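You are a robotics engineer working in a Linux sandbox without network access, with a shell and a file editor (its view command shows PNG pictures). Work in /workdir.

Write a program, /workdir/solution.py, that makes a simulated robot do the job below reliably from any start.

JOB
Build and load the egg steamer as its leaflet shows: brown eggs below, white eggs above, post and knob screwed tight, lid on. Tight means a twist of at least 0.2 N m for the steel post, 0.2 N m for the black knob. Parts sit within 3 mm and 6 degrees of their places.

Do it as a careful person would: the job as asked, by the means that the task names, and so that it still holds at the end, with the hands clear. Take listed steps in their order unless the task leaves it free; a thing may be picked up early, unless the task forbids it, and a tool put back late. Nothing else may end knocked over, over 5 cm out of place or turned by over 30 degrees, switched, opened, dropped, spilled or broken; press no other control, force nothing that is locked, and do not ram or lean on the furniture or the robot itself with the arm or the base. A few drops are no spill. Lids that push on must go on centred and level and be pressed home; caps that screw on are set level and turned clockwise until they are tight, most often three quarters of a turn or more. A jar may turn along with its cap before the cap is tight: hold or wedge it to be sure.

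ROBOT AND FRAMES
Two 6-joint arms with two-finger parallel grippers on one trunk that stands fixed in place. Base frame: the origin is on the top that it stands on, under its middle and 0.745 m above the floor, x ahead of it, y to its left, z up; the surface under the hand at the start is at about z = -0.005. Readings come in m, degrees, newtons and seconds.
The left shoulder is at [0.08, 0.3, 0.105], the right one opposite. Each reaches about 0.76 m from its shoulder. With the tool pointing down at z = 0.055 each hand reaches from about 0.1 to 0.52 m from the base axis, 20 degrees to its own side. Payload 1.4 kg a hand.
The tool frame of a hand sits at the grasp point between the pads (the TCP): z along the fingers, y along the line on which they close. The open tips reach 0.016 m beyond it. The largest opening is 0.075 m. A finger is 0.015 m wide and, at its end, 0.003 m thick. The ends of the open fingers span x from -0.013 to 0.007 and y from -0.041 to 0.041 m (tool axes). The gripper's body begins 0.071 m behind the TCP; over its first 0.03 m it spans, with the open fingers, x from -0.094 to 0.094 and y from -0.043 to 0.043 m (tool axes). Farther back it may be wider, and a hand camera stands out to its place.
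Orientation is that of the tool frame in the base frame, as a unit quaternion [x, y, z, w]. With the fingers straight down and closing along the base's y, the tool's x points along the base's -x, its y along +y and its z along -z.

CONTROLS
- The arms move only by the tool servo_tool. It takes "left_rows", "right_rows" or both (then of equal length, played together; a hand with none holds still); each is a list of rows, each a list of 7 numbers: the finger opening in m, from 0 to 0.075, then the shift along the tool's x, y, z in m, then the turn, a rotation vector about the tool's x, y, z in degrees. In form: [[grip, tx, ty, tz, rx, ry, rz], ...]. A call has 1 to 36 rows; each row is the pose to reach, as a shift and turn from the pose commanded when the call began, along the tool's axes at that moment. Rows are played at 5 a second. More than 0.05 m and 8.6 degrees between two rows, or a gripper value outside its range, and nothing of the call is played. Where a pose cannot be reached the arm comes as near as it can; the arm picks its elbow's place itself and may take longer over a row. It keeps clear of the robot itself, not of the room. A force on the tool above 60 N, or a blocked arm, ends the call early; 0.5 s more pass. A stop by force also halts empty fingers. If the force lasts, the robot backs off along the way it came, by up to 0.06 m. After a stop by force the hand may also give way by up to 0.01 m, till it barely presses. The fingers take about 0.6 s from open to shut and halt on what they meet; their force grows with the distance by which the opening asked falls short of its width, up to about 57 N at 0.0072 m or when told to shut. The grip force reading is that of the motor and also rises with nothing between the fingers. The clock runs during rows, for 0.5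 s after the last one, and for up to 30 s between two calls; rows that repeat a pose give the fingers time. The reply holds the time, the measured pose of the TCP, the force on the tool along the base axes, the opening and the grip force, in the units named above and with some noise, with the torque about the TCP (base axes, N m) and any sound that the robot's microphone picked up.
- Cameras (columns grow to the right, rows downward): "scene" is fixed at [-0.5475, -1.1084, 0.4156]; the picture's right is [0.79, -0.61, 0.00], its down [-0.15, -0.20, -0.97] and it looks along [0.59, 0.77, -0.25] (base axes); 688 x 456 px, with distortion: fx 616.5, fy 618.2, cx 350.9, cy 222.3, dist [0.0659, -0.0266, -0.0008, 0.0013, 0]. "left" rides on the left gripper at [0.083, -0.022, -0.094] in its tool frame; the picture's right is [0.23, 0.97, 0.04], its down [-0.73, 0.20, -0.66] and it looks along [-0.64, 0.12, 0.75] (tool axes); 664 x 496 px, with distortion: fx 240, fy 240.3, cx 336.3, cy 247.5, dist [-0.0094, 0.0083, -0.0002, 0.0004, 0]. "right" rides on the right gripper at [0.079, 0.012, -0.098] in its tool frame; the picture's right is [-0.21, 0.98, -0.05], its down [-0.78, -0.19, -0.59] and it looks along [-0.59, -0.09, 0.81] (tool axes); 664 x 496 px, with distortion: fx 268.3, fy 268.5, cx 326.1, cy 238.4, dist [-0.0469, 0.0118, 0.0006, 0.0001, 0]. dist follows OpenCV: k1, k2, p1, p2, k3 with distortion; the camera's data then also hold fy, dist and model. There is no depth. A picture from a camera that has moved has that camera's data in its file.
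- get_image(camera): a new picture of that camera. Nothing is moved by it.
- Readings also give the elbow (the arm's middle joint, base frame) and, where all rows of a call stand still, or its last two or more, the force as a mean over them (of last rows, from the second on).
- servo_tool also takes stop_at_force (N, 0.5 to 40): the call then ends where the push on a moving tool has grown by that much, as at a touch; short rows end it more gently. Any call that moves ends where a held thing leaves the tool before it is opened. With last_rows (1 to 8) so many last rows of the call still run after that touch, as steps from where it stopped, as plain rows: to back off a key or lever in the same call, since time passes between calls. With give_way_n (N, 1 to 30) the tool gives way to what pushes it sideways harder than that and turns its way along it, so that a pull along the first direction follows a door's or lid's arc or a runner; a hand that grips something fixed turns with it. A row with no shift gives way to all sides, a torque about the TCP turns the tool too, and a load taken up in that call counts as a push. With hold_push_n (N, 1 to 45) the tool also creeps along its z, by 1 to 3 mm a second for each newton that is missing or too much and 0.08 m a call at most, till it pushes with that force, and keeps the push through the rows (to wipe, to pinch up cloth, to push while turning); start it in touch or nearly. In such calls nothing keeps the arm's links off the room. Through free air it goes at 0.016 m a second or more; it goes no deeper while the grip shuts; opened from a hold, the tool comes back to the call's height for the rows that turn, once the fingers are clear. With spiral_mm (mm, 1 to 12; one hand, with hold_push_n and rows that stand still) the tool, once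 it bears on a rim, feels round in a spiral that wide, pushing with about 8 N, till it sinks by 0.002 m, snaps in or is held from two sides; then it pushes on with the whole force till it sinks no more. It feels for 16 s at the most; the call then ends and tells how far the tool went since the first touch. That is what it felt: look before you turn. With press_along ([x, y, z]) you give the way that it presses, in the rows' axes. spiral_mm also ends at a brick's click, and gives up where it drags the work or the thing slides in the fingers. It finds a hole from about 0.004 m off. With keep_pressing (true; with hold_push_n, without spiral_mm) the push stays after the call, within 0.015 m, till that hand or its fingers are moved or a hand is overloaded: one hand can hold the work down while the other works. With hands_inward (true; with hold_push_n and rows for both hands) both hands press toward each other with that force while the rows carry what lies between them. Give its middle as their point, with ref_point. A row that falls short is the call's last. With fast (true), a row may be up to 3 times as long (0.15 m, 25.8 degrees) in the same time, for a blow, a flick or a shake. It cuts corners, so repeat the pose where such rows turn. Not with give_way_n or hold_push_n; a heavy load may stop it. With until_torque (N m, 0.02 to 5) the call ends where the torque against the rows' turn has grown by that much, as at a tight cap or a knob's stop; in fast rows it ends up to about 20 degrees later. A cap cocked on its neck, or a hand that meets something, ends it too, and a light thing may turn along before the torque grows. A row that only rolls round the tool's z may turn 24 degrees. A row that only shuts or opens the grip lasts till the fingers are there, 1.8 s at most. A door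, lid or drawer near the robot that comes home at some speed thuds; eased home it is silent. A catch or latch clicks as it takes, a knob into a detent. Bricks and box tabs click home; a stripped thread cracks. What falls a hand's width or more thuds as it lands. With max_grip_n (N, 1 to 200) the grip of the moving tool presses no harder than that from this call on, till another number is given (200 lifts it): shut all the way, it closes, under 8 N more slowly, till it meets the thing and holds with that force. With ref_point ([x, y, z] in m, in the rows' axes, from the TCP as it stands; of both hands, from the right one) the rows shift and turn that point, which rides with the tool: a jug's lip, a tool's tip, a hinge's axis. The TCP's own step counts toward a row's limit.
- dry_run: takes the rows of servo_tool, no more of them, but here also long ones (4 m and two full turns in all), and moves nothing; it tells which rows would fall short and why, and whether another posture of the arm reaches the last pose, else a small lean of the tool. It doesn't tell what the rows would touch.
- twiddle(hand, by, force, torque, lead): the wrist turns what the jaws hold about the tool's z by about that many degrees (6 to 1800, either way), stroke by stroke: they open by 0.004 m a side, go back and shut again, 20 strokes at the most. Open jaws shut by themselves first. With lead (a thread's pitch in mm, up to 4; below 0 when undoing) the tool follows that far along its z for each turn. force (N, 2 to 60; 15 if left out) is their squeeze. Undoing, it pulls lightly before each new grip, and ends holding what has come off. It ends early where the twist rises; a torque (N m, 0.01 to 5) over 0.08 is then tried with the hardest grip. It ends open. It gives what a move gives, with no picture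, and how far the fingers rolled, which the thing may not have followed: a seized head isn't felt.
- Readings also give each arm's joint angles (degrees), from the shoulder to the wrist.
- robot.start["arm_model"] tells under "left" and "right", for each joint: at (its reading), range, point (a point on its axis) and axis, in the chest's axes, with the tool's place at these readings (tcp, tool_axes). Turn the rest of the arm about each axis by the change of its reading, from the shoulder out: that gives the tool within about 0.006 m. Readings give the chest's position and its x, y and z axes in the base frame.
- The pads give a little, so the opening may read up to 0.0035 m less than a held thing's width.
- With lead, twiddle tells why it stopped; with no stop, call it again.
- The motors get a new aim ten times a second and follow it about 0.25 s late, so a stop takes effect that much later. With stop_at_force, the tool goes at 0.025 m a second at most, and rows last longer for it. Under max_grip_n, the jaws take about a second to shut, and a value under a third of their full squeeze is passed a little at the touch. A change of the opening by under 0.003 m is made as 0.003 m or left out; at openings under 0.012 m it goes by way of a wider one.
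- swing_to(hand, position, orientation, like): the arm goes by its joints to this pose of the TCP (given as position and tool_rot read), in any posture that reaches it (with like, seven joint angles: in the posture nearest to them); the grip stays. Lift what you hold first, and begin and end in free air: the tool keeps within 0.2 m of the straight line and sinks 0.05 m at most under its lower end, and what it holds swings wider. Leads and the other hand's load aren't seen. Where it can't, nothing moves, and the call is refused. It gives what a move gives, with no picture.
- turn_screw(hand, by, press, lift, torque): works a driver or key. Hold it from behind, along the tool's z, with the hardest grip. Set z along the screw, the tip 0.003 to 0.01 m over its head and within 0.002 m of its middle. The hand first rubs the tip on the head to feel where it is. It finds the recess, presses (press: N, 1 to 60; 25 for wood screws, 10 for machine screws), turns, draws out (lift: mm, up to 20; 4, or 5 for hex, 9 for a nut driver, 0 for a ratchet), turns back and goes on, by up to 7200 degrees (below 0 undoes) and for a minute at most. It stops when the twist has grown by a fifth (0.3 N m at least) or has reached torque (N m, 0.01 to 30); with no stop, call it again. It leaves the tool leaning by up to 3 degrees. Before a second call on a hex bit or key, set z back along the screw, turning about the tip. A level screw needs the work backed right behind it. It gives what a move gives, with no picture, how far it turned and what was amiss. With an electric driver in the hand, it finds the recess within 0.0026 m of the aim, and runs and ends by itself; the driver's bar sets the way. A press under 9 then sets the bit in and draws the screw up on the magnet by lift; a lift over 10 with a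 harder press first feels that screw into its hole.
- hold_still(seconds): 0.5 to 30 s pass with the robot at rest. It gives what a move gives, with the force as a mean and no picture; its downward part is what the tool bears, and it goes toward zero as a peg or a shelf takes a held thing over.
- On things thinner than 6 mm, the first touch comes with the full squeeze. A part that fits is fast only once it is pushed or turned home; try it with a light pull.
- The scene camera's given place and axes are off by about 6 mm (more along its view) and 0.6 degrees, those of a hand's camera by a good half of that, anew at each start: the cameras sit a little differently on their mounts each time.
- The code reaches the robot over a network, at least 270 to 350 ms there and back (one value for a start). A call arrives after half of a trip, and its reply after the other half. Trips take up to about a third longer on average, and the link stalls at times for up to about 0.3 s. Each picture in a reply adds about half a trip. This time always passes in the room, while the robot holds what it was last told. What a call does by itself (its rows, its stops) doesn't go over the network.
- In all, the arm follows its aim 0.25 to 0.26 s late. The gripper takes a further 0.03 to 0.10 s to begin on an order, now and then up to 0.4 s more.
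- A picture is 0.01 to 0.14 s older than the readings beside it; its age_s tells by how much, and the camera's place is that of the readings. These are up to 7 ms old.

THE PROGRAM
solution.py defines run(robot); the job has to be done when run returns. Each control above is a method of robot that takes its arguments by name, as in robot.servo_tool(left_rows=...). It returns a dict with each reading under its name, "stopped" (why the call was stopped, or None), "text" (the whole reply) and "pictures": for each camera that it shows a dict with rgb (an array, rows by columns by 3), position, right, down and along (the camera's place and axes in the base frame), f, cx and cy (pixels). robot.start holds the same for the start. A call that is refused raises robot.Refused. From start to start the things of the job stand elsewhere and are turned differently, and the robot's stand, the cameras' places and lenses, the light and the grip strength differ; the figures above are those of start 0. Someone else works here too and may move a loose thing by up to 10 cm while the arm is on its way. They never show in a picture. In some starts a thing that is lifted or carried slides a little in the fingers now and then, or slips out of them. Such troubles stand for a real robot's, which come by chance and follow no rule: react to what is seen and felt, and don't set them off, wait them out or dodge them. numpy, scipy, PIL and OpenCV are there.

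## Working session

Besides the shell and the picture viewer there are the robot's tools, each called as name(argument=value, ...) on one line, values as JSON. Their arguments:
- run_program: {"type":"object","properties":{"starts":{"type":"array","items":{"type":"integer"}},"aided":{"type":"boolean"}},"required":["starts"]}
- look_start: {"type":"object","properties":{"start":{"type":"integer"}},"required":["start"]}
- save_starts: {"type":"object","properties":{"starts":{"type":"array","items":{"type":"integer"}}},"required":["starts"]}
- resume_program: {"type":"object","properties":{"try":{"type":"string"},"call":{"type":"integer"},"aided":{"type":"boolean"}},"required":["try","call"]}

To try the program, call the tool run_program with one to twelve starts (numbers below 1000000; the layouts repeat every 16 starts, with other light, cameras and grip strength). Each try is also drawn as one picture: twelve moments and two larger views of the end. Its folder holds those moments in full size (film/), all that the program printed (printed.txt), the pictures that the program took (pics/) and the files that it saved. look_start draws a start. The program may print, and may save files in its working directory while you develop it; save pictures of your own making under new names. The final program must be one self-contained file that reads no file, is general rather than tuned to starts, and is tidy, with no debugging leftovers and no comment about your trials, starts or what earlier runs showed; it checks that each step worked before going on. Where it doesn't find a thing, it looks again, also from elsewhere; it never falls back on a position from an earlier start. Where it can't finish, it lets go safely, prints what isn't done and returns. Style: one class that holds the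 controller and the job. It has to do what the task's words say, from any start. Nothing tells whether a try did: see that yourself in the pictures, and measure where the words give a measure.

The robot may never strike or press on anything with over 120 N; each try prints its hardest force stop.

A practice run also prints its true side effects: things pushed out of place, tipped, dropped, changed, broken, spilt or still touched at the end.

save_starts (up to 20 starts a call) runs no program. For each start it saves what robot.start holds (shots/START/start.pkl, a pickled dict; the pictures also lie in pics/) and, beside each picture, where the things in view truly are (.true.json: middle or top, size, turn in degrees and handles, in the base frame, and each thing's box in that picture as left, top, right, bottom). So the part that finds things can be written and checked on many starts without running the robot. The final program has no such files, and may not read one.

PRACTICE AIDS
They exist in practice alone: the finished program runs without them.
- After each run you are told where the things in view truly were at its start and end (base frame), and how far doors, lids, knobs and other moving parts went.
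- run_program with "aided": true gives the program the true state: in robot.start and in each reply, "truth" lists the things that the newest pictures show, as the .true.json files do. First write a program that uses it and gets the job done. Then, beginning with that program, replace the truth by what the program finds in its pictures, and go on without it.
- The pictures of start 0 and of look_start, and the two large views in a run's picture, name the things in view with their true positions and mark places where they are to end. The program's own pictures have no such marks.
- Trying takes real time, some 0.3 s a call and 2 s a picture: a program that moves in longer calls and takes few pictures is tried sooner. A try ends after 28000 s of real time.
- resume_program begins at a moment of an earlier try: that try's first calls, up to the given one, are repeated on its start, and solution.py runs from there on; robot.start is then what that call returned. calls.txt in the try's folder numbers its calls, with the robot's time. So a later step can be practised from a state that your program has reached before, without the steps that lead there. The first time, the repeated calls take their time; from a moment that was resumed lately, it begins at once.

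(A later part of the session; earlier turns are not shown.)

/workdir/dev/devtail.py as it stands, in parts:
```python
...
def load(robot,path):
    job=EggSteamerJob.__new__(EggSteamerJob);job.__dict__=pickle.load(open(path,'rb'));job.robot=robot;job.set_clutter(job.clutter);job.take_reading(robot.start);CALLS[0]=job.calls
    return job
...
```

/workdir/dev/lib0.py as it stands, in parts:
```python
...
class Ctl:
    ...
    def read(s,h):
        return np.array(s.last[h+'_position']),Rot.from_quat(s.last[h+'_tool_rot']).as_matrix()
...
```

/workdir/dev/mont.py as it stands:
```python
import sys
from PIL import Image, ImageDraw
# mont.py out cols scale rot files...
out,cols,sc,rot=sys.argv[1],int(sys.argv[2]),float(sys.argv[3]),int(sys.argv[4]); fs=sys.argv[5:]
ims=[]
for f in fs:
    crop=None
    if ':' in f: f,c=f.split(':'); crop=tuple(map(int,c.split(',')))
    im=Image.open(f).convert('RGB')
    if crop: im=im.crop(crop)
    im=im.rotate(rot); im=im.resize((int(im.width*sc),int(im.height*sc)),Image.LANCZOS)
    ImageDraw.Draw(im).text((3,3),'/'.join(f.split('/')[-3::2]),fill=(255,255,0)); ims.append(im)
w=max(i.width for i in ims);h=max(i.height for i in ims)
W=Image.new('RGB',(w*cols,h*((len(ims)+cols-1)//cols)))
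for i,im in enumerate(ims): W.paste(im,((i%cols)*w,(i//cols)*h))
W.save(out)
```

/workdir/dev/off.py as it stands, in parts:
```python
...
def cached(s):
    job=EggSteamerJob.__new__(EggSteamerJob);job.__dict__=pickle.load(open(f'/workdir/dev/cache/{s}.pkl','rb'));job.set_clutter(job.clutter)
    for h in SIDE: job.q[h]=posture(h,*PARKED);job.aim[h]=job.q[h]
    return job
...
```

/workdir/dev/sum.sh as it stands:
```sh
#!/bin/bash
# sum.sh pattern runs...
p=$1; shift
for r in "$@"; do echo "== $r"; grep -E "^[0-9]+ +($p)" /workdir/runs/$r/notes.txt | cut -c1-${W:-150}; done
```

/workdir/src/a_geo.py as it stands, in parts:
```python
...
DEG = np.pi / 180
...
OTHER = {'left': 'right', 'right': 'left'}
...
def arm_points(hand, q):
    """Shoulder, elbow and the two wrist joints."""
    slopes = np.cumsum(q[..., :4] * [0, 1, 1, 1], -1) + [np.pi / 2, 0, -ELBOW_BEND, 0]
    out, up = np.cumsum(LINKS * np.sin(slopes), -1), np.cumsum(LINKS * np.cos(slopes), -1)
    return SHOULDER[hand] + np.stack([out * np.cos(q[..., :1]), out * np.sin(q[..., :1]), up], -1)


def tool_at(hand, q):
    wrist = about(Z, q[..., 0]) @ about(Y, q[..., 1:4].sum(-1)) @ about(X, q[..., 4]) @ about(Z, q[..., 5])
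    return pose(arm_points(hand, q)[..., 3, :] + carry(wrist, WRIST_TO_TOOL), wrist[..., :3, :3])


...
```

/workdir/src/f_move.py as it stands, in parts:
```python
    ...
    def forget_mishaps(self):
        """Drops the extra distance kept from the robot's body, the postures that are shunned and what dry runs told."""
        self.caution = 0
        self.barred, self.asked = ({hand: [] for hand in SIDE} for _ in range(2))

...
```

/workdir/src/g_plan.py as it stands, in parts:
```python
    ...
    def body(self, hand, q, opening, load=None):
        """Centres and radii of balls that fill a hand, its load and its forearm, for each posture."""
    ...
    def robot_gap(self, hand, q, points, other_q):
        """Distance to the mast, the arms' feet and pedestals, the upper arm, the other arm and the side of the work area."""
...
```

```bash
cd /workdir; sed -n '65,69p' runs/023_start47/calls.txt | cut -c1-300; python3 dev/mont.py dev/m.png 2 0.6 0 runs/023_start47/ov/061.jpg runs/023_start47/ov/069.jpg; cat src/d_state.py
```

```text
65 167.7 s servo_tool
66 168.8 s servo_tool
67 170.4 s servo_tool
68 172.1 s servo_tool
69 172.5 s get_image


# ---------------------------------------------------------------- the controller and the job

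def spread(shift, degrees):
    """Covariance of a pose from its standard deviations."""
    return np.diag(np.r_[np.ones(3) * shift, np.ones(3) * degrees * DEG] ** 2)


def flex(hand, q):
    """How far the joints give under the hand's weight without their motors noticing."""
    levers = carry(tool_at(hand, q), np.array([-30, 0, -90]))[..., None, :] - arm_points(hand, q)
    out, aside, _ = np.moveaxis(levers @ about(Z, q[..., 0])[..., :3, :3], (-1, -2), (0, 1))
    return np.stack([0 * out[0], 1.05 * out[0], -0.3 * out[1], 2.45 * out[2],
                     -3 * aside[3] * np.cos(q[..., 1:4].sum(-1)), 0 * out[0]], -1) * DEG / 500


def jacobian(hand, q):
    """Shift and turn of the tool, in the base's axes, for each joint."""
    T = tool_at(hand, q)
    return np.kron(np.eye(2), T[:3, :3]) @ np.array([untwist(inverse(T) @ tool_at(hand, q + step)) * 1e6
                                                     for step in np.eye(6) * 1e-6]).T


def arm_doubt(hand):
    """Covariance of the stand's pose and the joints' zeros, which together leave the tool about right at home."""
    mix = np.eye(12)
    mix[:3, 6:] = -jacobian(hand, HOME)[:3]
    return mix @ np.diag(np.r_[2, 2, 2, np.array([0.4, 0.4, 0.2, 0.6, 0.3, 0.3, 2.8, 2.2, 2.6]) * DEG] ** 2) @ mix.T


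HOME = np.array([0, 25, 75, 80, 0, 0]) * DEG
SWAY = np.array([0.14, 0.09, 0.07, 0.12, 0.1, 0.1]) * DEG
SLIDE_IN_HAND = spread((4, 0.8, 4), 4)
KEPT_VIEWS = 20
REACHES = (12, 8, 8, 5, 5, 3, 3, 2, 1.5, 1.5)


class EggSteamerJob:
    """Keeps one Kalman estimate of the arms' errors and the parts' poses, and works from it."""

    def __init__(self, robot):
        self.robot = robot
        self.reading, self.q, self.opening = {}, {}, {}
        self.take_reading(robot.start)
        self.value, self.covariance = {}, np.zeros((0, 0))
        self.add_unknown('table', [-5.], [[5. ** 2]])
        self.add_unknown('scale', [1.04], [[0.06 ** 2]])
        self.add_unknown('scene', np.zeros(6), spread((6, 6, 12), 0.6))
        self.mount, self.sways, self.serial = {}, {}, itertools.count()
        self.first_views = {hand: make_view(hand, robot.start['pictures'][hand]) for hand in SIDE}
        for hand in SIDE:
            self.mount[hand] = inverse(tool_at(hand, self.q[hand])) @ self.first_views[hand].given
            self.add_unknown((hand, 'mount'), np.zeros(6), spread((2.2, 2.2, 5), 0.35))
            self.add_unknown((hand, 'arm'), np.r_[-1, 0, -2.8, 0, -0.9 * DEG, np.zeros(7)], arm_doubt(hand))
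            self.sways[hand] = [(next(self.serial), self.q[hand])]
            self.add_unknown(self.sways[hand][0][0], np.zeros(6), np.diag(SWAY ** 2))
        self.things, self.base, self.errand, self.latest, self.search_spots = [], None, None, None, SEARCH_SPOTS
        self.start_motion()

    def take_reading(self, reply):
        self.reading = reply
        for hand, side in SIDE.items():
            a = reply[hand + '_joint angles']
            axes = tool_at(hand, np.array([-side * a[0], a[1], a[3], a[4], side * (90 - a[5]), -side * a[6]]) * DEG)[:3, :3]
            self.q[hand] = joints_for(hand, pose(np.multiply(reply[hand + '_position'], 1000), axes))
            self.opening[hand] = 1000 * reply[hand + '_gripper_width']

    # ------------------------------------------------------------ the estimate

    @property
    def scale(self):
        return self.value['scale'][0]

    @property
    def table(self):
        return self.value['table'][0]

    def slots(self, *names):
        ends = dict(zip(self.value, np.cumsum([len(v) for v in self.value.values()])))
        return np.concatenate([np.arange(ends[name] - len(self.value[name]), ends[name]) for name in names])

    def drop_unknown(self, name):
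        if name in self.value:
            gone = self.slots(name)
            self.covariance = np.delete(np.delete(self.covariance, gone, 0), gone, 1)
            del self.value[name]

    def add_unknown(self, name, value, covariance):
        self.drop_unknown(name)
        self.value[name] = np.array(value, float)
        self.covariance = np.pad(self.covariance, (0, len(value)))
        self.loosen(name, covariance)

    def loosen(self, name, covariance):
        self.covariance[np.ix_(self.slots(name), self.slots(name))] += covariance

    def snapshot(self):
        return {name: value.copy() for name, value in self.value.items()}, self.covariance.copy()

    def kept_sway(self, hand, q):
        """The share of the joints' latest play and flex that still holds in another posture."""
        way = np.linalg.norm(q - self.sways[hand][-1][1], axis=-1, keepdims=True)
        return np.exp(-way / (25 * DEG))

    def renew_sway(self, hand):
        old, new, kept = self.sways[hand][-1][0], next(self.serial), self.kept_sway(hand, self.q[hand])
        if kept > 0.99:
            return
        self.add_unknown(new, kept * self.value[old], np.zeros((6, 6)))
        self.covariance[self.slots(new)] = kept * self.covariance[self.slots(old)]
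        self.covariance[:, self.slots(new)] = kept * self.covariance[:, self.slots(old)]
        self.loosen(new, (1 - kept ** 2) * np.diag(SWAY ** 2))
        self.loosen((hand, 'arm'), (1 - kept) * np.diag(np.r_[[0.1] * 3, [0.015 * DEG] * 9] ** 2))
        self.sways[hand].append((new, self.q[hand]))
        if len(self.sways[hand]) > KEPT_VIEWS:
            self.drop_unknown(self.sways[hand].pop(0)[0])

    def tool(self, hand, q=None, sway=None):
        """Where the tool truly is at these joint readings."""
        q = self.q[hand] if q is None else q
        if sway is None:
            sway = self.kept_sway(hand, q) * self.value[self.sways[hand][-1][0]]
        return self.stand(hand) @ tool_at(hand, q + self.value[hand, 'arm'][6:] + sway + flex(hand, q))

    def stand(self, hand):
        return pose(SHOULDER[hand]) @ twist(self.value[hand, 'arm']) @ pose(-SHOULDER[hand])

    def joints(self, hand, T):
        """The joint readings at which the tool truly is at this pose."""
        q = joints_for(hand, inverse(self.stand(hand)) @ T) - self.value[hand, 'arm'][6:]
        q -= flex(hand, q)
        return q - self.kept_sway(hand, q) * self.value[self.sways[hand][-1][0]]

    def camera(self, view):
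        if view.camera == 'scene':
            return view.given @ twist(self.value['scene'])
        return self.tool(view.camera, view.q, self.value[view.sway]) @ self.lens_mount(view.camera)

    def lens_mount(self, hand):
        return self.mount[hand] @ twist(self.value[hand, 'mount'])

    def frame(self, bearer):
        if bearer == 'table':
            return pose(Z * self.table)
        return self.tool(bearer) if isinstance(bearer, str) else self.where(bearer)

    def where(self, thing):
        change = self.value[thing.key]
        return self.frame(thing.bearer) @ pose(thing.pose[:3, 3] + change[:3], turn(change[3:]) @ thing.pose[:3, :3])

    def put(self, thing, bearer, T, covariance, pivot=None):
        """Notes that a thing is at pose T and goes with the table, a hand or another thing."""
        thing.bearer, thing.pose = bearer, inverse(self.frame(bearer)) @ T
        lever = np.eye(6)
        if pivot is not None:
            lever[:3, 3:] = np.cross(np.eye(3), thing.pose[:3, 3] - pivot).T
        self.add_unknown(thing.key, np.zeros(6), lever @ covariance @ lever.T)

    def unknowns_of(self, bearer):
        if bearer == 'table':
            return ['table']
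        if isinstance(bearer, str):
            return [(bearer, 'arm'), self.sways[bearer][-1][0]]
        return [bearer.key] + self.unknowns_of(bearer.bearer)

    def linearise(self, model, names):
        """A model's pose and scale, and their slopes by the whole estimate."""
        M, scale = model()
        back, slopes = inverse(M), np.zeros((7, len(self.covariance)))
        for name in set(names):
            for i, slot in enumerate(self.slots(name)):
                self.value[name][i] += 1e-5
                moved, grown = model()
                self.value[name][i] -= 1e-5
                D = back @ moved
                slopes[:, slot] = np.array([*D[:3, 3], D[2, 1], D[0, 2], D[1, 0], grown - scale]) * 1e5
        return M, scale, slopes

    def learn(self, model, names, fit, floor):
        """Iterated Kalman step with an outline fit; the floor is what the fit itself may be off by."""
        values, vectors = np.linalg.eigh(fit.information)
        root = (vectors * np.sqrt(np.maximum(values, 1e-9))).T
        wanted, noise = np.linalg.solve(root.T, fit.pull), np.eye(7) + root @ floor @ root.T
        start = np.concatenate(list(self.value.values()))
        change, cuts = np.zeros(len(start)), np.cumsum([len(v) for v in self.value.values()])[:-1]
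        for _ in range(3):
            M, scale, slopes = self.linearise(model, names)
            H = root @ slopes
            miss = wanted - root @ np.r_[untwist(inverse(fit.pose) @ M), scale - fit.scale] + H @ change
            gain = np.linalg.solve(H @ self.covariance @ H.T + noise, H @ self.covariance).T
            step, change = gain @ miss - change, gain @ miss
            self.value = dict(zip(self.value, np.split(start + change, cuts)))
            if np.abs(slopes @ step)[3:6].max() < 0.5 * DEG:
                break
        self.covariance -= gain @ (H @ self.covariance)
        self.covariance = (self.covariance + self.covariance.T) / 2

    # ------------------------------------------------------------ seeing

    def view(self, camera):
        view = make_view(camera, self.robot.get_image(camera=camera)['pictures'][camera])
        for hand in SIDE:
            self.renew_sway(hand)
        if camera in SIDE:
            view.q, view.sway, view.opening = self.q[camera], self.sways[camera][-1][0], self.opening[camera]
            view.free = gripper_mask(view, self.lens_mount(camera), view.opening)
        return view

    def sight_fingers(self, views):
        """Finds how a camera sits on its hand from the fingers in pictures that share one opening."""
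        hand, lines = views[0].camera, finger_outline(views[0].camera, views[0].opening)
        view = make_view(hand, dict(views[0].picture, rgb=np.mean([v.picture['rgb'] for v in views], 0)))

        def model():
            return inverse(self.lens_mount(hand)), 1.0

        floor = np.diag(np.r_[[0.15] * 3, [0.1 * DEG] * 3, 1e-4] ** 2)
        M, scale, slopes = self.linearise(model, [(hand, 'mount')])
        fit = fit_outline(view, M, scale, lambda N, _: lines[in_picture(view, project(view, carry(N, lines[:, :3])))],
                          slopes @ self.covariance @ slopes.T + floor, (24, 16, 12, 8, 5, 3, 2, 1.5))
        if fit and fit.support > 0.5:
            self.learn(model, [(hand, 'mount')], fit, floor)

    def visible_lines(self, view, thing):
        """A function that gives the thing's unhidden outline for a pose in the camera's frame."""
        camera, here = self.camera(view), self.where(thing)
        sight = unit(here[:3, 3] - camera[:3, 3])
        screens = []
        for other in self.things:
            there = self.where(other)
            if other is not thing and np.linalg.norm(np.cross(there[:3, 3] - camera[:3, 3], sight)) < 190:
                screens.append((inverse(there) @ camera, SHAPES[other.kind]['solids']))

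        def visible(M, scale):
            lines = outline(thing.kind, inverse(M)[:3, 3] / scale)
            points = carry(M, lines[:, :3] * scale)
            shown = in_picture(view, project(view, points)) & (points[:, 2] > 20)
            for into, solids in screens:
                shown &= ~hidden(carry(into, points) / scale, into[:3, 3] / scale, solids, -1)
            visible.share = shown.mean()
            return lines[shown]

        return visible

    def measure(self, view, thing, start=None):
        """Fits a thing's outline in a picture, near where it is thought to be."""
        def model():
            return inverse(self.camera(view)) @ self.where(thing), self.scale

        hand = view.camera
        names = ['scale'] + self.unknowns_of(thing)
        names += [(hand, 'arm'), (hand, 'mount'), view.sway] if hand in SIDE else ['scene']
        visible = self.visible_lines(view, thing)
        lines = visible(*model())
        if len(lines) < 12:
            return None
        M, scale, slopes = self.linearise(model, names)
        blur = np.linalg.norm(M[:3, 3]) / view.focus[0]
        size = np.linalg.norm(np.ptp(lines[:, :3], axis=0)) / 2
        floor = np.diag(np.r_[[0.3 * blur] * 3, [0.4 * blur / size] * 3, 0.4 * blur / size] ** 2)
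        prior = slopes @ self.covariance @ slopes.T + floor
        rows = edge_gaps(view, M, scale, lines, 1)[2]
        doubt = 2.5 * np.sqrt(((rows @ prior) * rows).sum(1).max())
        starts = [(start, doubt + 3 if start is None else 6)]
        if thing.kind == 'post' and doubt * blur > 2:
            across = unit(np.cross(inverse(M)[:3, 3], Z))
            starts += [(M @ pose(across * shift), 4) for shift in (-6, -3, 0, 3, 6)]
        fits = [fit_outline(view, M, scale, visible, prior, [r for r in REACHES if r < widest], start)
                for start, widest in starts]
        fit = max(filter(None, fits), key=lambda fit: fit.support - 0.01 * fit.strain, default=None)
        if fit:
            fit.share, fit.blur = visible.share, blur
            fit.accept = lambda: self.learn(model, names, fit, floor)
        return fit
```

View /workdir/dev/m.png

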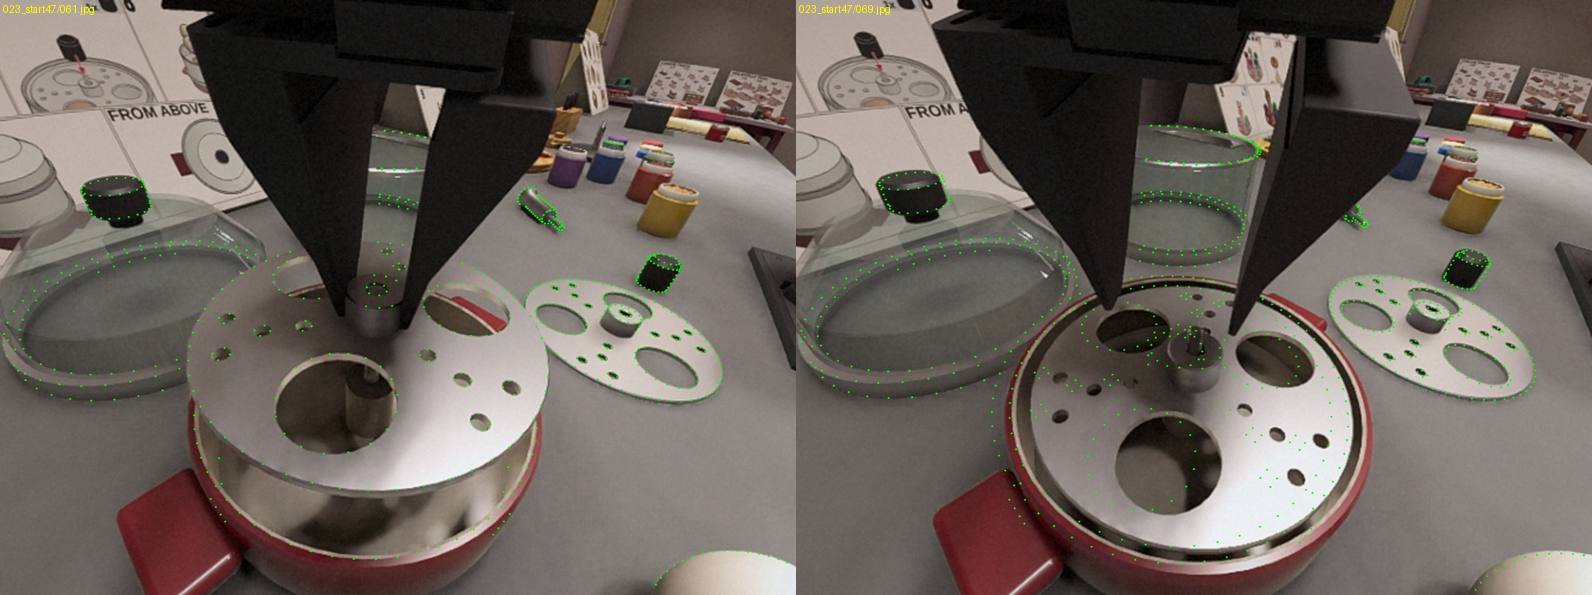

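```bash
cd /workdir; for r in 47 57 58 51; do echo == $r; grep 'est steamer base' runs/023_start$r/notes.txt | sed -E 's/^([0-9]+).*true \(\[([-0-9]+)\.0, ([-0-9]+)\.0.*\], 0, ([-0-9]+).*/\1 \2,\3,\4/' | grep -v est | awk '{if($2!=p)printf "%s:%s ",$1,$2;p=$2}'; echo; done; W=120 dev/sum.sh 'PICK|PECKS|RELOC|TROUBLE|TIGHT|LEAN|LOST|STOPPED|ADRIFT' 023_start57 023_start58 023_start51
```

```text
== 47
57:302,18,-100 69:295,14,-100 178:296,13,-100 
== 57
56:209,40,-12 94:209,39,-12 
== 58
55:269,-213,-84 315:269,-213,-85 
== 51
55:212,-42,-42 137:213,-41,-43 273:212,-46,-79 449:212,-46,-78 642:212,-46,-80 
== 023_start57
41 PICK egg rack left 0.04 lean 8.00 
61 PECKS egg rack 1
67 PICK steel post right 0.48 lean 64.00 
89 PECKS steel post 1
209 TIGHT steel post 0.31
216 PICK brown egg left 0.06 lean 8.00 
251 PICK brown egg left 0.06 lean 8.00 
263 RELOCATE brown egg [245.35 508.9   27.98] 0
275 PICK brown egg left 0.09 lean 8.00 
305 PICK brown egg left 1.85 lean 34.00 
349 LEAN 17.1/42 2.5/2 2.2/2
349 PICK brown egg left 0.49 lean 24.00 
353 RELOCATE brown egg [178.93  66.36  55.98] 0
445 TROUBLE no brown egg is to be seen 
527 TROUBLE no brown egg is to be seen 
624 TROUBLE no brown egg is to be seen 
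708 STOPPED [-122.88   -0.9    37.45   49.75  -47.98   29.8 ] [-60.02 -33.21 100.84  84.37  -0.71  -0.22]
709 TROUBLE the left hand was stopped: row 19 (row 19: the arm would meet the robot's body; short by 0.014 m and 5.0 deg
711 STOPPED [-127.52    3.5    29.74   55.77  -52.82   29.9 ] [-60.02 -33.21 100.84  84.37  -0.71  -0.22]
712 TROUBLE the left hand was stopped: row 4 (row 4: the arm would meet the robot's body; short by 0.008 m and 2.0 degre
721 STOPPED [-127.53    2.78   31.69   54.53  -53.03   29.9 ] [-59.04 -21.41  65.69  86.42  -2.16   0.84]
722 TROUBLE the left hand was stopped: row 2 (row 2: the arm would meet the robot's body; short by 0.006 m and 1.0 degre
728 STOPPED [-127.46    3.24   32.41   53.24  -53.86   29.8 ] [-58.66 -12.64  43.37  86.37  -2.83   1.28]
729 TROUBLE the left hand was stopped: row 2 (row 2: the arm would meet the robot's body; short by 0.004 m and 0.0 degre
731 STOPPED [-127.47    2.98   32.93   52.89  -53.87   29.8 ] [-58.66 -12.64  43.37  86.37  -2.83   1.28]
732 TROUBLE the left hand was stopped: row 2 (row 2: the arm would meet the robot's body; short by 0.004 m and 0.0 degre
== 023_start58
41 PICK egg rack right 0.05 lean 8.00 
63 PECKS egg rack 1
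69 PICK steel post right 4.38 lean 90.00 RELAY
95 PICK steel post right 0.34 lean 64.00 
99 RELOCATE steel post [ 252.8  -438.29    4.65] 0
105 PICK steel post right 0.35 lean 60.00 
125 PECKS steel post 1
284 TIGHT steel post 0.36
299 PICK brown egg left 0.18 lean 24.00 
376 PICK brown egg right 0.51 lean 40.00 
407 PICK brown egg right 2.43 lean 8.00 
448 LEAN 1.6/1 1.5/1 1.5/2
449 PICK glass collar right 0.45 lean 32.00 
472 PECKS glass collar 1
477 PICK egg rack right 0.25 lean 24.00 
501 PECKS egg rack 1
507 PICK black knob right 0.22 lean 24.00 
531 PECKS black knob 1
744 TIGHT black knob 0.32
784 PICK white egg right 0.24 lean 24.00 
785 STOPPED [ 86.99  23.26  81.52  66.93 -26.2  -73.01] [ 60.28 -32.57 100.33  85.54  -0.35  -0.1 ]
787 STOPPED [ 86.99  23.32  81.45  66.93 -26.2  -72.82] [ 60.28 -32.59 100.37  85.52  -0.35  -0.1 ]
788 TROUBLE the right hand was stopped: row 1 (row 1: the arm would meet the other arm; short by 0.006 m and 1.0 degrees
794 PICK white egg right 0.31 lean 32.00 
825 PICK white egg right 0.82 lean 25.00 
857 PICK white egg left 11.51 lean 32.00 
860 STOPPED [-80.93  42.43  42.86  77.02 -30.51 -64.83] [-60.2  -31.76 100.72  85.43  -0.3   -0.2 ]
862 STOPPED [-80.91  42.76  42.26  76.88 -30.5  -64.41] [-60.23 -31.72 100.82  85.4   -0.31  -0.22]
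863 TROUBLE the left hand was stopped: row 1 (row 1: the arm would meet the other arm; short by 0.026 m and 4.0 degrees)
867 PICK white egg left 17.31 lean 32.00 
869 STOPPED [-80.87  42.65  42.44  77.19 -30.29 -64.17] [-59.99 -32.76 100.6   85.65  -0.05  -0.1 ]
871 STOPPED [-80.86  42.83  42.36  76.29 -30.19 -63.76] [-59.98 -32.75 100.6   85.65  -0.09  -0.18]
872 TROUBLE the left hand was stopped: row 1 (row 1: the arm would meet the other arm; short by 0.022 m and 3.0 degrees)
876 PICK white egg left 23.35 lean 32.00 
878 STOPPED [-81.38  45.95  42.57  76.17 -25.49 -62.37] [-59.71 -32.81 100.71  85.5   -0.15   0.3 ]
880 STOPPED [-81.95  47.53  42.21  75.39 -26.01 -61.85] [-59.71 -32.8  100.71  85.5   -0.15   0.4 ]
881 TROUBLE the left hand was stopped: row 1 (row 1: the arm would meet the other arm; short by 0.004 m and 1.0 degrees)
883 STOPPED [-81.84  47.91  41.24  76.67 -26.01 -61.74] [-59.74 -32.8  100.71  85.5   -0.21   0.29]
885 STOPPED [-81.73  48.99  39.03  78.49 -26.01 -61.73] [-59.69 -32.8  100.7   85.49  -0.19   0.33]
886 TROUBLE the left hand was stopped: row 1 (row 1: the arm would meet the other arm; short by 0.012 m and 0.0 degrees)
== 023_start51
41 PICK egg rack right 0.04 lean 8.00 
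64 PECKS egg rack 1
72 PICK steel post right 4.36 lean 90.00 RELAY
95 PICK steel post right 0.27 lean 64.00 
99 RELOCATE steel post [ 288.67 -203.2     4.48] 0
109 PICK steel post right 0.27 lean 64.00 
132 PECKS steel post 1
251 TIGHT steel post 0.34
257 PICK brown egg left 0.06 lean 8.00 
287 PICK brown egg left 0.09 lean 8.00 
314 PICK brown egg left 0.28 lean 24.00 
359 LEAN 0.9/1 1.9/1 1.5/1
360 PICK glass collar right 0.26 lean 24.00 
381 PECKS glass collar 1
386 PICK egg rack left 0.23 lean 24.00 
411 PECKS egg rack 1
417 PICK black knob right 0.34 lean 32.00 
444 PECKS black knob 3
609 TIGHT black knob 0.33
627 PICK white egg left 0.10 lean 16.00 
657 PICK white egg right 0.21 lean 24.00 
689 RELOCATE white egg [ 133.91 -284.56   15.85] 0
699 TROUBLE neither hand can take the white egg 
706 RELOCATE white egg [ 133.91 -284.56   15.85] 1
718 TROUBLE neither hand can take the white egg 
730 RELOCATE white egg [ 134.18 -286.88   15.15] 2
742 TROUBLE neither hand can take the white egg 
746 RELOCATE white egg [ 134.18 -286.88   15.15] 3
755 TROUBLE neither hand can take the white egg 
```

```bash
cd /workdir; awk '($1>=251 && $1<=275) || ($1>=296 && $1<=353)' runs/023_start57/notes.txt | grep -E 'brown egg|gripped|look|RELOC' | grep -vE 'est brown egg \[ ?(2[0-9][0-9]\.[0-9]+ +-?[0-9]{1,2}\.|36|37)' | grep -v 'sight.* \(2.50\|8\) ' | cut -c1-230 | head -70
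```

```text
251 PICK brown egg left 0.06 lean 8.00 
253  sight brown egg 0.30 0.97 1.00 0.56
253  sight brown egg 0.30 0.88 1.00 0.36
253 look left [True, True, None]
253   est brown egg [245.26 508.86  27.96] z0 28.0 tilt 0.2 true ([247.0, 509.0, 28.0], 0, 22.0, [-2.0, 58.0])
255  sight brown egg 0.30 0.95 1.00 0.69
255  sight brown egg 0.30 1.00 1.00 0.92
255 look left [True, True, None]
255   est brown egg [245.37 508.86  28.13] z0 28.1 tilt 0.3 true ([247.0, 509.0, 28.0], 0, 22.0, [-2.0, 58.0])
255 rethink brown egg [ 0.87 -0.17 -0.47 -0.29 -0.44 -0.33  0.67 -0.34 -0.34 -0.34 -0.17  0.36 -0.29 -0.18  0.36 -0.29  0.54  0.47  0.61 -0.45 -0.45 -0.37 -0.17  0.26 -0.29]
259  sight brown egg 0.30 0.07 1.00 0.20
259 look left [False]
259   est brown egg [245.35 508.9   27.98] z0 28.0 tilt 0.2 true ([305.0, 583.0, 23.0], 73, -11.0, [-16.0, 62.0])
261 gripped 0.00 46.16 38.30
263 RELOCATE brown egg [245.35 508.9   27.98] 0
269 brown egg 0.76[304 579]L 0.48[301 576] 0.10[313 525] 0.05[364 528]L -0.02[346 630]L -0.02[316 639]L
275 rethink brown egg [ 0.27  0.42 -0.49 -0.57  0.37  0.51  0.52 -0.64 -0.49 -0.48  0.36 -0.64  0.39  0.36 -0.16  0.57  0.84  0.84 -0.42 -0.16 -0.16 -0.58  0.43 -0.58  0.43]
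275 PICK brown egg left 0.09 lean 8.00 
304  sight brown egg 0.30 0.82 0.57 1.49
304 look left [None, True, True]
304 SEAT brown egg True [-0.03  0.12  0.27] 1.96
305 PICK brown egg left 1.85 lean 34.00 
307  sight brown egg 0.30 1.00 1.00 1.62
307 look left [True, None]
307   est brown egg [302.63 582.12  21.55] z0 21.5 tilt 72.4 true ([305.0, 583.0, 23.0], 73, -11.0, [-16.0, 62.0])
309  sight brown egg 0.30 0.98 1.00 1.34
309 look left [True, None]
309   est brown egg [302.34 582.03  21.62] z0 21.6 tilt 72.5 true ([305.0, 583.0, 23.0], 73, -11.0, [-16.0, 62.0])
314  sight brown egg 0.30 0.98 1.00 4.28
314 look left [True]
314   est brown egg [302.78 581.72  21.54] z0 21.5 tilt 72.5 true ([305.0, 583.0, 23.0], 73, -11.0, [-16.0, 62.0])
316 gripped 43.00 46.17 12.40
318  sight brown egg 0.30 0.46 0.58 1.94
318 look left [None]
318   est brown egg [306.57 582.86  72.57] z0 72.6 tilt 72.9 true ([297.0, 571.0, 72.0], 114, -67.0, [30.0, 114.0])
321  sight brown egg 0.30 0.30 0.55 1.44
321 look left [False, True, True]
321   est brown egg [178.23  63.85  84.97] z0 85.0 tilt 0.8 true ([183.0, 63.0, 100.0], 40, 121.0, [56.0, 144.0])
325  sight brown egg 0.30 0.29 0.57 2.10
325 look left [False, True, True]
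325   est brown egg [179.08  64.62  63.36] z0 63.4 tilt 0.2 true ([185.0, 64.0, 79.0], 41, 122.0, [35.0, 123.0])
335  sight brown egg 0.30 0.23 1.00 0.86
335 look left [True, True, None]
335   est brown egg [178.33  64.88  56.58] z0 56.6 tilt 0.5 true ([183.0, 65.0, 56.0], 42, 123.0, [12.0, 100.0])
335 SEAT brown egg None [-0.    0.   -1.14] 0.29
349  sight brown egg 0.30 0.17 0.50 0.95
349  sight brown egg 0.30 0.92 0.62 0.64
349  sight brown egg 0.30 0.82 0.65 1.16
349  sight brown egg 0.30 0.90 0.70 14.65
349  sight brown egg 0.30 0.90 0.52 0.70
349  sight brown egg 0.30 1.00 0.55 0.36
349  sight brown egg 0.30 0.15 0.68 1.61
349  sight brown egg 0.30 0.97 0.50 0.74
349  sight brown egg 0.30 0.10 0.68 0.34
349  sight brown egg 0.30 0.93 0.70 0.63
349 PICK brown egg left 0.49 lean 24.00 
353  sight brown egg 0.30 0.37 0.77 0.43
353 look left [False, True, None, None]
353   est brown egg [178.93  66.36  55.98] z0 56.0 tilt 17.1 true ([183.0, 65.0, 56.0], 42, 123.0, [12.0, 100.0])
353 RELOCATE brown egg [178.93  66.36  55.98] 0
```

```bash
cd /workdir; grep ASKED runs/023_start58/notes.txt | sed 's/hand would fall short: //; s/the arm would meet//; s/; no clear.*//' | cut -c1-170 | tail -22; sed -n '/def follow/,/^    def seek_missing/p' src/e_find.py
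```

```text
765 ASKED left [ 148.94 -201.73   25.62] [ 0.45 -0.64 -0.62] 124.76 -17.11 left row 13, 14, 15, 16, 17 (row 13:  the robot's body; short by 0.012 m and 0.0 degrees
766 ASKED right [ 150.8  -204.4    27.47] [ 0.08 -0.11 -0.99] -54.95 -11.12 right row 13, 14, 15, 16, 17 (row 13:  the robot's body; short by 0.019 m and 0.0 degrees
767 ASKED right [ 149.59 -202.68   26.68] [ 0.32 -0.45 -0.83] -55.09 -12.36 right row 12, 13, 14, 15, 16, 17 (row 12:  the robot's body; short by 0.005 m and 0.0 degrees
768 ASKED right [ 150.66 -203.7    27.33] [ 0.11 -0.25 -0.96] -66.97 -5.82 right row 13, 16, 17 (row 13:  the robot's body; short by 0.008 m and 0.0 degrees
769 ASKED right [ 150.37 -203.02   27.06] [ 0.17 -0.38 -0.91] -67.00 -7.81 right row 13, 15, 16, 17 (row 13:  the robot's body; short by 0.01 m and 0.0 degrees
770 ASKED right [ 150.41 -203.84   27.33] [ 0.16 -0.22 -0.96] -54.99 -14.04 right row 13, 14, 15, 16, 17 (row 13:  the robot's body; short by 0.025 m and 0.0 degrees
771 ASKED left [ 148.44 -203.31   26.36] [ 0.55 -0.32 -0.77] 148.77 -10.33 left row 13, 14, 15, 16, 17 (row 13:  the robot's body; short by 0.005 m and 0.0 degrees
772 ASKED right [ 149.99 -203.24   27.06] [ 0.24 -0.34 -0.91] -55.03 -14.08 right row 13, 14, 15, 16, 17 (row 13:  the robot's body; short by 0.031 m and 0.0 degrees
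773 ASKED right [ 150.1  -202.39   26.68] [ 0.22 -0.51 -0.83] -67.03 -9.40 right row 13, 15, 16, 17 (row 13:  the robot's body; short by 0.013 m and 0.0 degrees
774 ASKED left [ 148.57 -202.51   26.01] [ 0.53 -0.48 -0.7 ] 136.75 -14.74 left row 13, 14, 15, 16, 17 (row 13:  the robot's body; short by 0.012 m and 0.0 degrees
775 ASKED right [ 149.89 -201.88   26.26] [ 0.26 -0.61 -0.75] -67.07 -7.60 right row 13, 15, 16, 17 (row 13:  the robot's body; short by 0.014 m and 0.0 degrees
776 ASKED right [ 150.66 -202.22   26.68] [ 0.11 -0.54 -0.83] -78.98 -2.03 right row 17 (row 17:  the robot's body; short by 0.004 m and 0.0 degrees
777 ASKED right [ 150.79 -202.89   27.06] [ 0.08 -0.41 -0.91] -78.96 -1.90 right row 16, 17 (row 16:  the robot's body; short by 0.003 m and 0.0 degrees
778 ASKED left [ 148.69 -204.11   26.76] [ 0.5  -0.17 -0.85] 160.82 -7.36 every row is in reach
779 ASKED right [ 150.69 -204.5    27.47] [ 0.1  -0.09 -0.99] -42.96 -16.57 right row 13, 14, 15, 16, 17 (row 13:  the robot's body; short by 0.025 m and 0.0 degrees
780 ASKED right [ 150.93 -204.33   27.47] [ 0.05 -0.12 -0.99] -66.94 -7.66 right row 13, 16, 17 (row 13:  the robot's body; short by 0.005 m and 0.0 degrees
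781 ASKED right [ 150.6  -204.61   27.47] [ 0.12 -0.06 -0.99] -30.97 -16.67 right row 13, 14, 15, 16, 17 (row 13:  the robot's body; short by 0.032 m and 0.0 degrees
782 ASKED right [ 150.56 -201.68   26.26] [ 0.13 -0.65 -0.75] -79.00 -0.19 every row is in reach
783 ASKED right [ 39.8  107.9   27.07] [-0.36  0.19 -0.91] -27.79 8.24 right row 10, 11 (row 10:  the other arm; short by 0.023 m and 4.0 degrees; another posture of the 
784 ASKED right [ 39.96 108.29  27.07] [-0.39  0.11 -0.91] -15.79 8.66 right row 10 (row 10:  the other arm; short by 0.022 m and 4.0 degrees; another posture of the arm 
794 ASKED right [ 38.9  107.02  27.07] [-0.18  0.37 -0.91] -63.82 2.15 right row 6, 7, 8, 9, 10 (row 6:  the other arm; short by 0.003 m and 3.0 degrees; another posture 
857 ASKED right [ 149.72 -201.5    25.82] [ 0.3  -0.7  -0.65] -67.03 -10.77 right row 9, 13, 16, 17 (row 9:  the robot's body; short by 0.006 m and 208.0 degrees
    def follow(self, views, thing, most=6, finely=False):
        """Measures a thing in the nearest pictures that show it. Gives how sure they are of it, from 0 to 1."""
        place, weights, supports = self.where(thing)[:3, 3], [], []
        ranges = [np.linalg.norm(self.camera(view)[:3, 3] - place) for view in views]
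        for i in np.argsort(ranges):
            fit = self.measure(views[i], thing) if ranges[i] < 700 and len(weights) < most else None
            if fit and fit.share > 0.35:
                if fit.support > SUPPORT[thing.kind] and fit.strain < 25:
                    fit.accept()
                weights.append(fit.share ** 2 / fit.blur)
                unlike = looks_like(views[i], fit.pose, fit.scale, thing.name) is False
                supports.append((fit.closeness if finely else fit.support) - 0.25 * unlike)
        best = np.argsort(-np.multiply(weights, np.power(supports, 3)))[:3]
        weights, supports = np.array(weights)[best], np.array(supports)[best]
        return (weights @ supports + 0.2 * (SUPPORT[thing.kind] - 0.25)) / (weights.sum() + 0.2)

    def middle(self, thing):
        return carry(self.where(thing), Z * MIDDLE[thing.kind] * self.scale)

    def taken(self, spot):
        return any(np.linalg.norm(self.middle(other)[:2] - spot) < min(EXTENT[other.kind], 65) * self.scale + 6
                   for other in self.things if other.bearer == 'table')

    def seek(self, views, name, count=1, spots=TABLE_GRID):
        """Adds the best matches of a named part in these pictures to the known things, and gives them."""
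        kind, trials, found = name.split()[-1], [], []
        for lying in (False, True)[:1 + (kind in MAY_LIE)]:
            scores, pose_at = self.score_table(views, kind, lying, spots)
            tried = 0
            for cell in peaks(scores, 50):
                if tried > count + 2 or self.taken(spots[cell]):
                    continue
                T = pose_at(cell)
                votes = [looks_like(view, inverse(view.mapped_from) @ T, self.scale, name) for view in views
                         if apart(view.mapped_from, T) < 600]
                if votes.count(True) > 0.4 * votes.count(False):
                    before, tried = self.snapshot(), tried + 1
                    merit = self.follow(views, self.new_thing(name, T, resting_spread(kind, lying)), 4)
                    self.value, self.covariance = before
                    trials.append((merit + 0.05 * scores[cell] - 0.1 * (lying and kind == 'egg'), spots[cell], T, lying))
        note(name, *['%.2f%s' % (m, p.astype(int)) + 'L' * l for m, p, _, l in sorted(trials, key=lambda t: -t[0])])
        for merit, spot, T, lying in sorted(trials, key=lambda trial: -trial[0]):
            if merit > SUPPORT[kind] and len(found) < count and not self.taken(spot):
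                found.append(self.new_thing(name, T, resting_spread(kind, lying)))
                self.follow(views, found[-1])
                self.things.append(found[-1])
        return found

    def named(self, name):
        return [thing for thing in self.things if thing.name == name]

    def seek_missing(self, views):
```

```bash
cd /workdir; R=runs/023_start57/ov; awk '($1>=256 && $1<=258) || ($1>=315 && $1<=318)' runs/023_start57/notes.txt | cut -c1-170; python3 dev/mont.py dev/m.png 3 0.4 0 $R/255.jpg $R/259.jpg $R/314.jpg $R/318.jpg $R/321.jpg $R/335.jpg
```

```text
256 approach [-0.32  0.57 -1.71] dq [ 0.07  0.24  0.14 -0.24 -0.13 -0.08] sag [-0.01  0.21  0.26 -0.39 -0.24 -0.09] F [-1.2, 0.5, 1.7]
257 glide [ 0.13 -0.91 -0.11] dq [-0.18 -0.    0.04  0.09 -0.15 -0.34] F [-0.5, -0.1, 2.2]
258 approach [ 0.16 -0.32  0.59] dq [-0.04  0.13 -0.28  0.37  0.04 -0.01] sag [-0.07  0.01  0.14 -0.19 -0.13 -0.03] F [-1.1, 0.2, 0.7]
315 approach [ 1.57  0.27 -0.94] dq [-0.28  0.26  0.08 -0.56 -0.4  -0.43] sag [-0.28  0.3  -0.02 -0.68 -0.46 -0.3 ] F [0.0, 2.2, 1.5]
316 gripped 43.00 46.17 12.40
317 glide [ 3.04  1.73 -2.22] dq [-0.32  0.6   0.14 -1.15 -0.42 -0.41] F [0.5, 0.8, -2.7]
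318  sight brown egg 0.30 0.46 0.58 1.94
318  sight brown egg 2.50 0.65 0.57 4.74
318  sight brown egg 8 0.71 0.57 0.83
318 look left [None]
318   est brown egg [306.57 582.86  72.57] z0 72.6 tilt 72.9 true ([297.0, 571.0, 72.0], 114, -67.0, [30.0, 114.0])
318 path 1 1791.99 True True
```

View /workdir/dev/m.png

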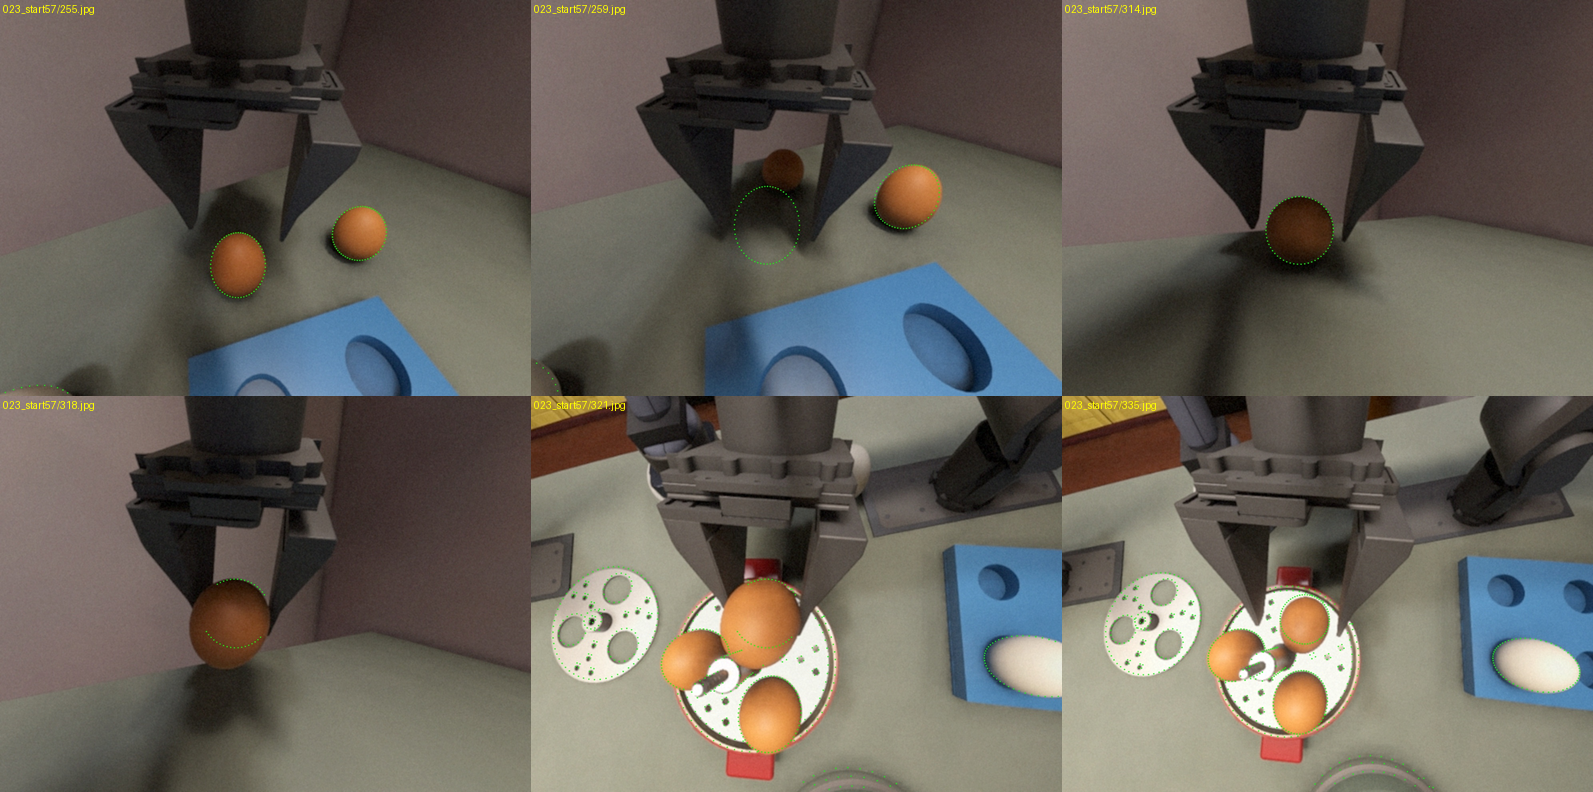

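```bash
cd /workdir/dev; cat > g1.py <<'E'
from off import *
import re
j=cached(7);j.forget_mishaps();j.tool=lambda h,q:tool_at(h,q)
for f in sorted(glob.glob('../runs/0[12]*/notes.txt')):
    L=open(f).read().splitlines()
    for a,b in zip(L,L[1:]):
        if 'STOPPED' in b and 'meet' in a and b.count('[')==2:
            h='left' if "'left hand" in a else 'right'
            q,o=[np.array(x.split(),float)*DEG for x in re.findall(r'\[([^]]*)\]',b)]
            st=sorted(glob.glob(f[:-9]+'job_01*'))
            if st: j.mount=pickle.load(open(st[0],'rb'))['mount']
            p,r=j.body(h,q[None],60);g=(j.robot_gap(h,q[None],p,o)-r)[0];k=g.argmin()
            print(f[8:19],b.split()[0],h,'other' if 'other' in a else 'body',g.min().round(),k-len(r),p[0,k].round(),'elbow',arm_points(h,q)[1].round(),'oth',arm_points(OTHER[h],o)[1].round())
E
OMP_NUM_THREADS=1 python3 g1.py; cd ..; grep -n 'SUPPORT =\|^EXTENT\|^MAY_LIE\|^MIDDLE' -A1 src/*.py | cut -c1-200; sed -n '/^def resting_spread/,/^def [a-z_]*(/p;/^def rest_poses/,/^$/p' src/[bc]_*.py; sed -n '/^def fit_outline/,/^def [a-z_]*(/p' src/c_vision.py
```

```text
023_start57 708 left body 55.0 -21 [-36.  44. 558.] elbow [ 51. 287. 369.] oth [  -2. -192.  326.]
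023_start57 711 left body 45.0 -24 [-43.  31. 553.] elbow [ 38. 271. 369.] oth [  -2. -192.  326.]
023_start57 721 left body 43.0 -24 [-44.  30. 551.] elbow [ 40. 274. 369.] oth [  21. -235.  351.]
023_start57 728 left body 38.0 -21 [-55.  43. 552.] elbow [ 39. 272. 369.] oth [  40. -268.  363.]
023_start57 731 left body 38.0 -21 [-55.  43. 552.] elbow [ 39. 273. 369.] oth [  40. -268.  363.]
023_start58 785 right other 13.0 -6 [ 83. 131. 276.] elbow [  67. -176.  348.] oth [ -1. 194. 327.]
023_start58 787 right other 13.0 -6 [ 83. 131. 276.] elbow [  67. -176.  347.] oth [ -1. 194. 327.]
023_start58 860 left other 25.0 -6 [ 139. -196.  323.] elbow [ 91. 104. 300.] oth [   1. -197.  329.]
023_start58 862 left other 25.0 -6 [ 140. -197.  324.] elbow [ 91. 103. 299.] oth [   1. -197.  330.]
023_start58 869 left other 26.0 -6 [ 140. -197.  323.] elbow [ 92. 104. 299.] oth [  -1. -194.  327.]
023_start58 871 left other 26.0 -6 [ 140. -198.  323.] elbow [ 92. 103. 299.] oth [  -1. -194.  327.]
023_start58 878 left other 32.0 -6 [ 137. -210.  295.] elbow [ 91.  93. 289.] oth [  -2. -194.  327.]
023_start58 880 left other 26.0 -5 [ 124. -155.  344.] elbow [ 90.  87. 283.] oth [  -2. -194.  327.]
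023_start58 883 left other 26.0 -5 [ 125. -155.  346.] elbow [ 91.  86. 282.] oth [  -2. -194.  327.]
023_start58 885 left other 27.0 -5 [ 126. -157.  347.] elbow [ 92.  83. 278.] oth [  -2. -194.  327.]
src/b_shapes.py:31:MIDDLE = {'base': 20, 'rack': 5, 'post': 35, 'knob': 12, 'collar': 38, 'lid': 38, 'egg': 0}
src/b_shapes.py:32:EXTENT = {'base': 90, 'rack': 60, 'post': 42, 'knob': 17, 'collar': 71, 'lid': 71, 'egg': 27}
src/b_shapes.py:33:EGG_SUPPORT = np.array([24.1, -0.47, 3.1, 0.47, -0.22])
src/b_shapes.py-34-
--
src/c_vision.py:213:SUPPORT = {'base': 0.6, 'rack': 0.55, 'post': 0.5, 'knob': 0.65, 'collar': 0.5, 'lid': 0.5, 'egg': 0.7}
src/c_vision.py:214:MAY_LIE = ('post', 'knob', 'egg')
src/c_vision.py-215-
def rest_poses(kind, lying):
    """The ways in which a part rests on a table with its middle over the origin."""
    if not lying:
        rest = pose(Z * egg_reach(-1)) if kind == 'egg' else pose()
        headings = range(0, 120, 8) if kind == 'rack' else [0]
    elif kind == 'egg':
        rest, headings = pose(Z * egg_reach(0), turn(Y * 90 * DEG)), range(0, 180, 30)
    elif kind == 'post':
        rest, headings = pose((-35, 0, 11.4), turn(Y * 93.4 * DEG)), range(0, 360, 10)
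    else:
        rest, headings = pose((-12, 0, 11.3), turn(Y * 90 * DEG)), range(0, 360, 20)
    return about(Z, np.multiply(headings, DEG)) @ rest

def resting_spread(kind, lying, shift=4):
    if kind == 'egg':
        return spread((shift, shift, 4), (15, 15, 15) if lying else (0.5, 0.5, 0.1))
    if lying:
        return spread((shift, shift, 0.3), (0.5, 0.5, 6))
    return spread((shift, shift, 0.05), (0.03, 0.03, 6 * (kind in ('rack', 'base'))))


# ---------------------------------------------------------------- how the arms move and the parts are held

DRAG = np.array([0.25, 0.5, 0.4, 0.3, 0.3, 0.3]) * DEG
RUN_UP = np.array([1.1, -1.8, -1.5, 0, 0, 1.3]) * DEG
STIFFNESS = np.array([80, 80, 80, 10, 10, 10]) * 1000
YAWS = np.arange(0, 360, 12) * DEG
LEANS = np.array([-125, -110, -90, -70, -60, -50, -42, -34, -25, -16, -8, 0, 8, 16, 24, 32, 40, 46, 52, 58, 64, 75, 90, 110]) * DEG
PARKED = (-60, 150, 240, 0, 26)
SURVEY = [(0, 300, 220, 0, 22, 0), (40, 260, 220, 0, 22, 0), (50, 220, 160, 20, 2, 75), (55, 200, 160, 90, 0, 75),
          (-25, 230, 160, 85, 0, 75), (0, 220, 135, 0, -6, 0), (40, 230, 160, -85, 0, 75), (-25, 220, 170, -85, 10, 75),
          (-25, 250, 200, -25, 20, 0)]
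SEARCH_SPOTS = [(x, y, 0) for x in (560, 120, 340) for y in (-440, -150, 150, 440)] + [(-40, -430, 0), (-40, 430, 0)]
MOST_LEAN = 72 * DEG
HEADROOM = 65
TIGHT = 0.2
ATTEMPTS = 7


def hold(points, depth, width, spare, force, weight, hover, entry):
def fit_outline(view, M, scale, visible, prior, reaches, start=None):
    """Pulls an outline onto the picture's edges, within a prior covariance of shift, turn and scale."""
    stiffness = np.linalg.inv(prior)
    change = np.zeros(7) if start is None else np.r_[untwist(inverse(M) @ start), 0]
    for reach in reaches:
        N, size = M @ twist(change), scale + change[6]
        lines = visible(N, size)
        if len(lines) < 8:
            return None
        gaps, found, slopes = edge_gaps(view, N, size, lines, reach)
        step = np.zeros(7)
        for _ in range(4):
            weights = found / (1 + ((gaps - slopes @ step) / (0.4 * reach)) ** 2) ** 2 / (0.4 * reach) ** 2
            information = slopes.T * weights @ slopes
            step = np.linalg.solve(information + stiffness, slopes.T * weights @ gaps - stiffness @ change)
        change = np.r_[untwist(twist(change) @ twist(step)), change[6] + step[6]]
    misses = gaps - slopes @ step
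    return SimpleNamespace(pose=M @ twist(change), scale=scale + change[6], information=information,
                           pull=slopes.T * weights @ misses, strain=float(change @ stiffness @ change),
                           support=np.mean(found & (np.abs(misses) < 0.9)), closeness=np.mean(found * np.exp(-(misses / 0.5) ** 2)))


SKY_STEP, SKY_ROWS, SKY_COLUMNS, EDGE_WAYS = 0.3 * DEG, 320, 1200, 12


def on_sky(rays, tangents):
```

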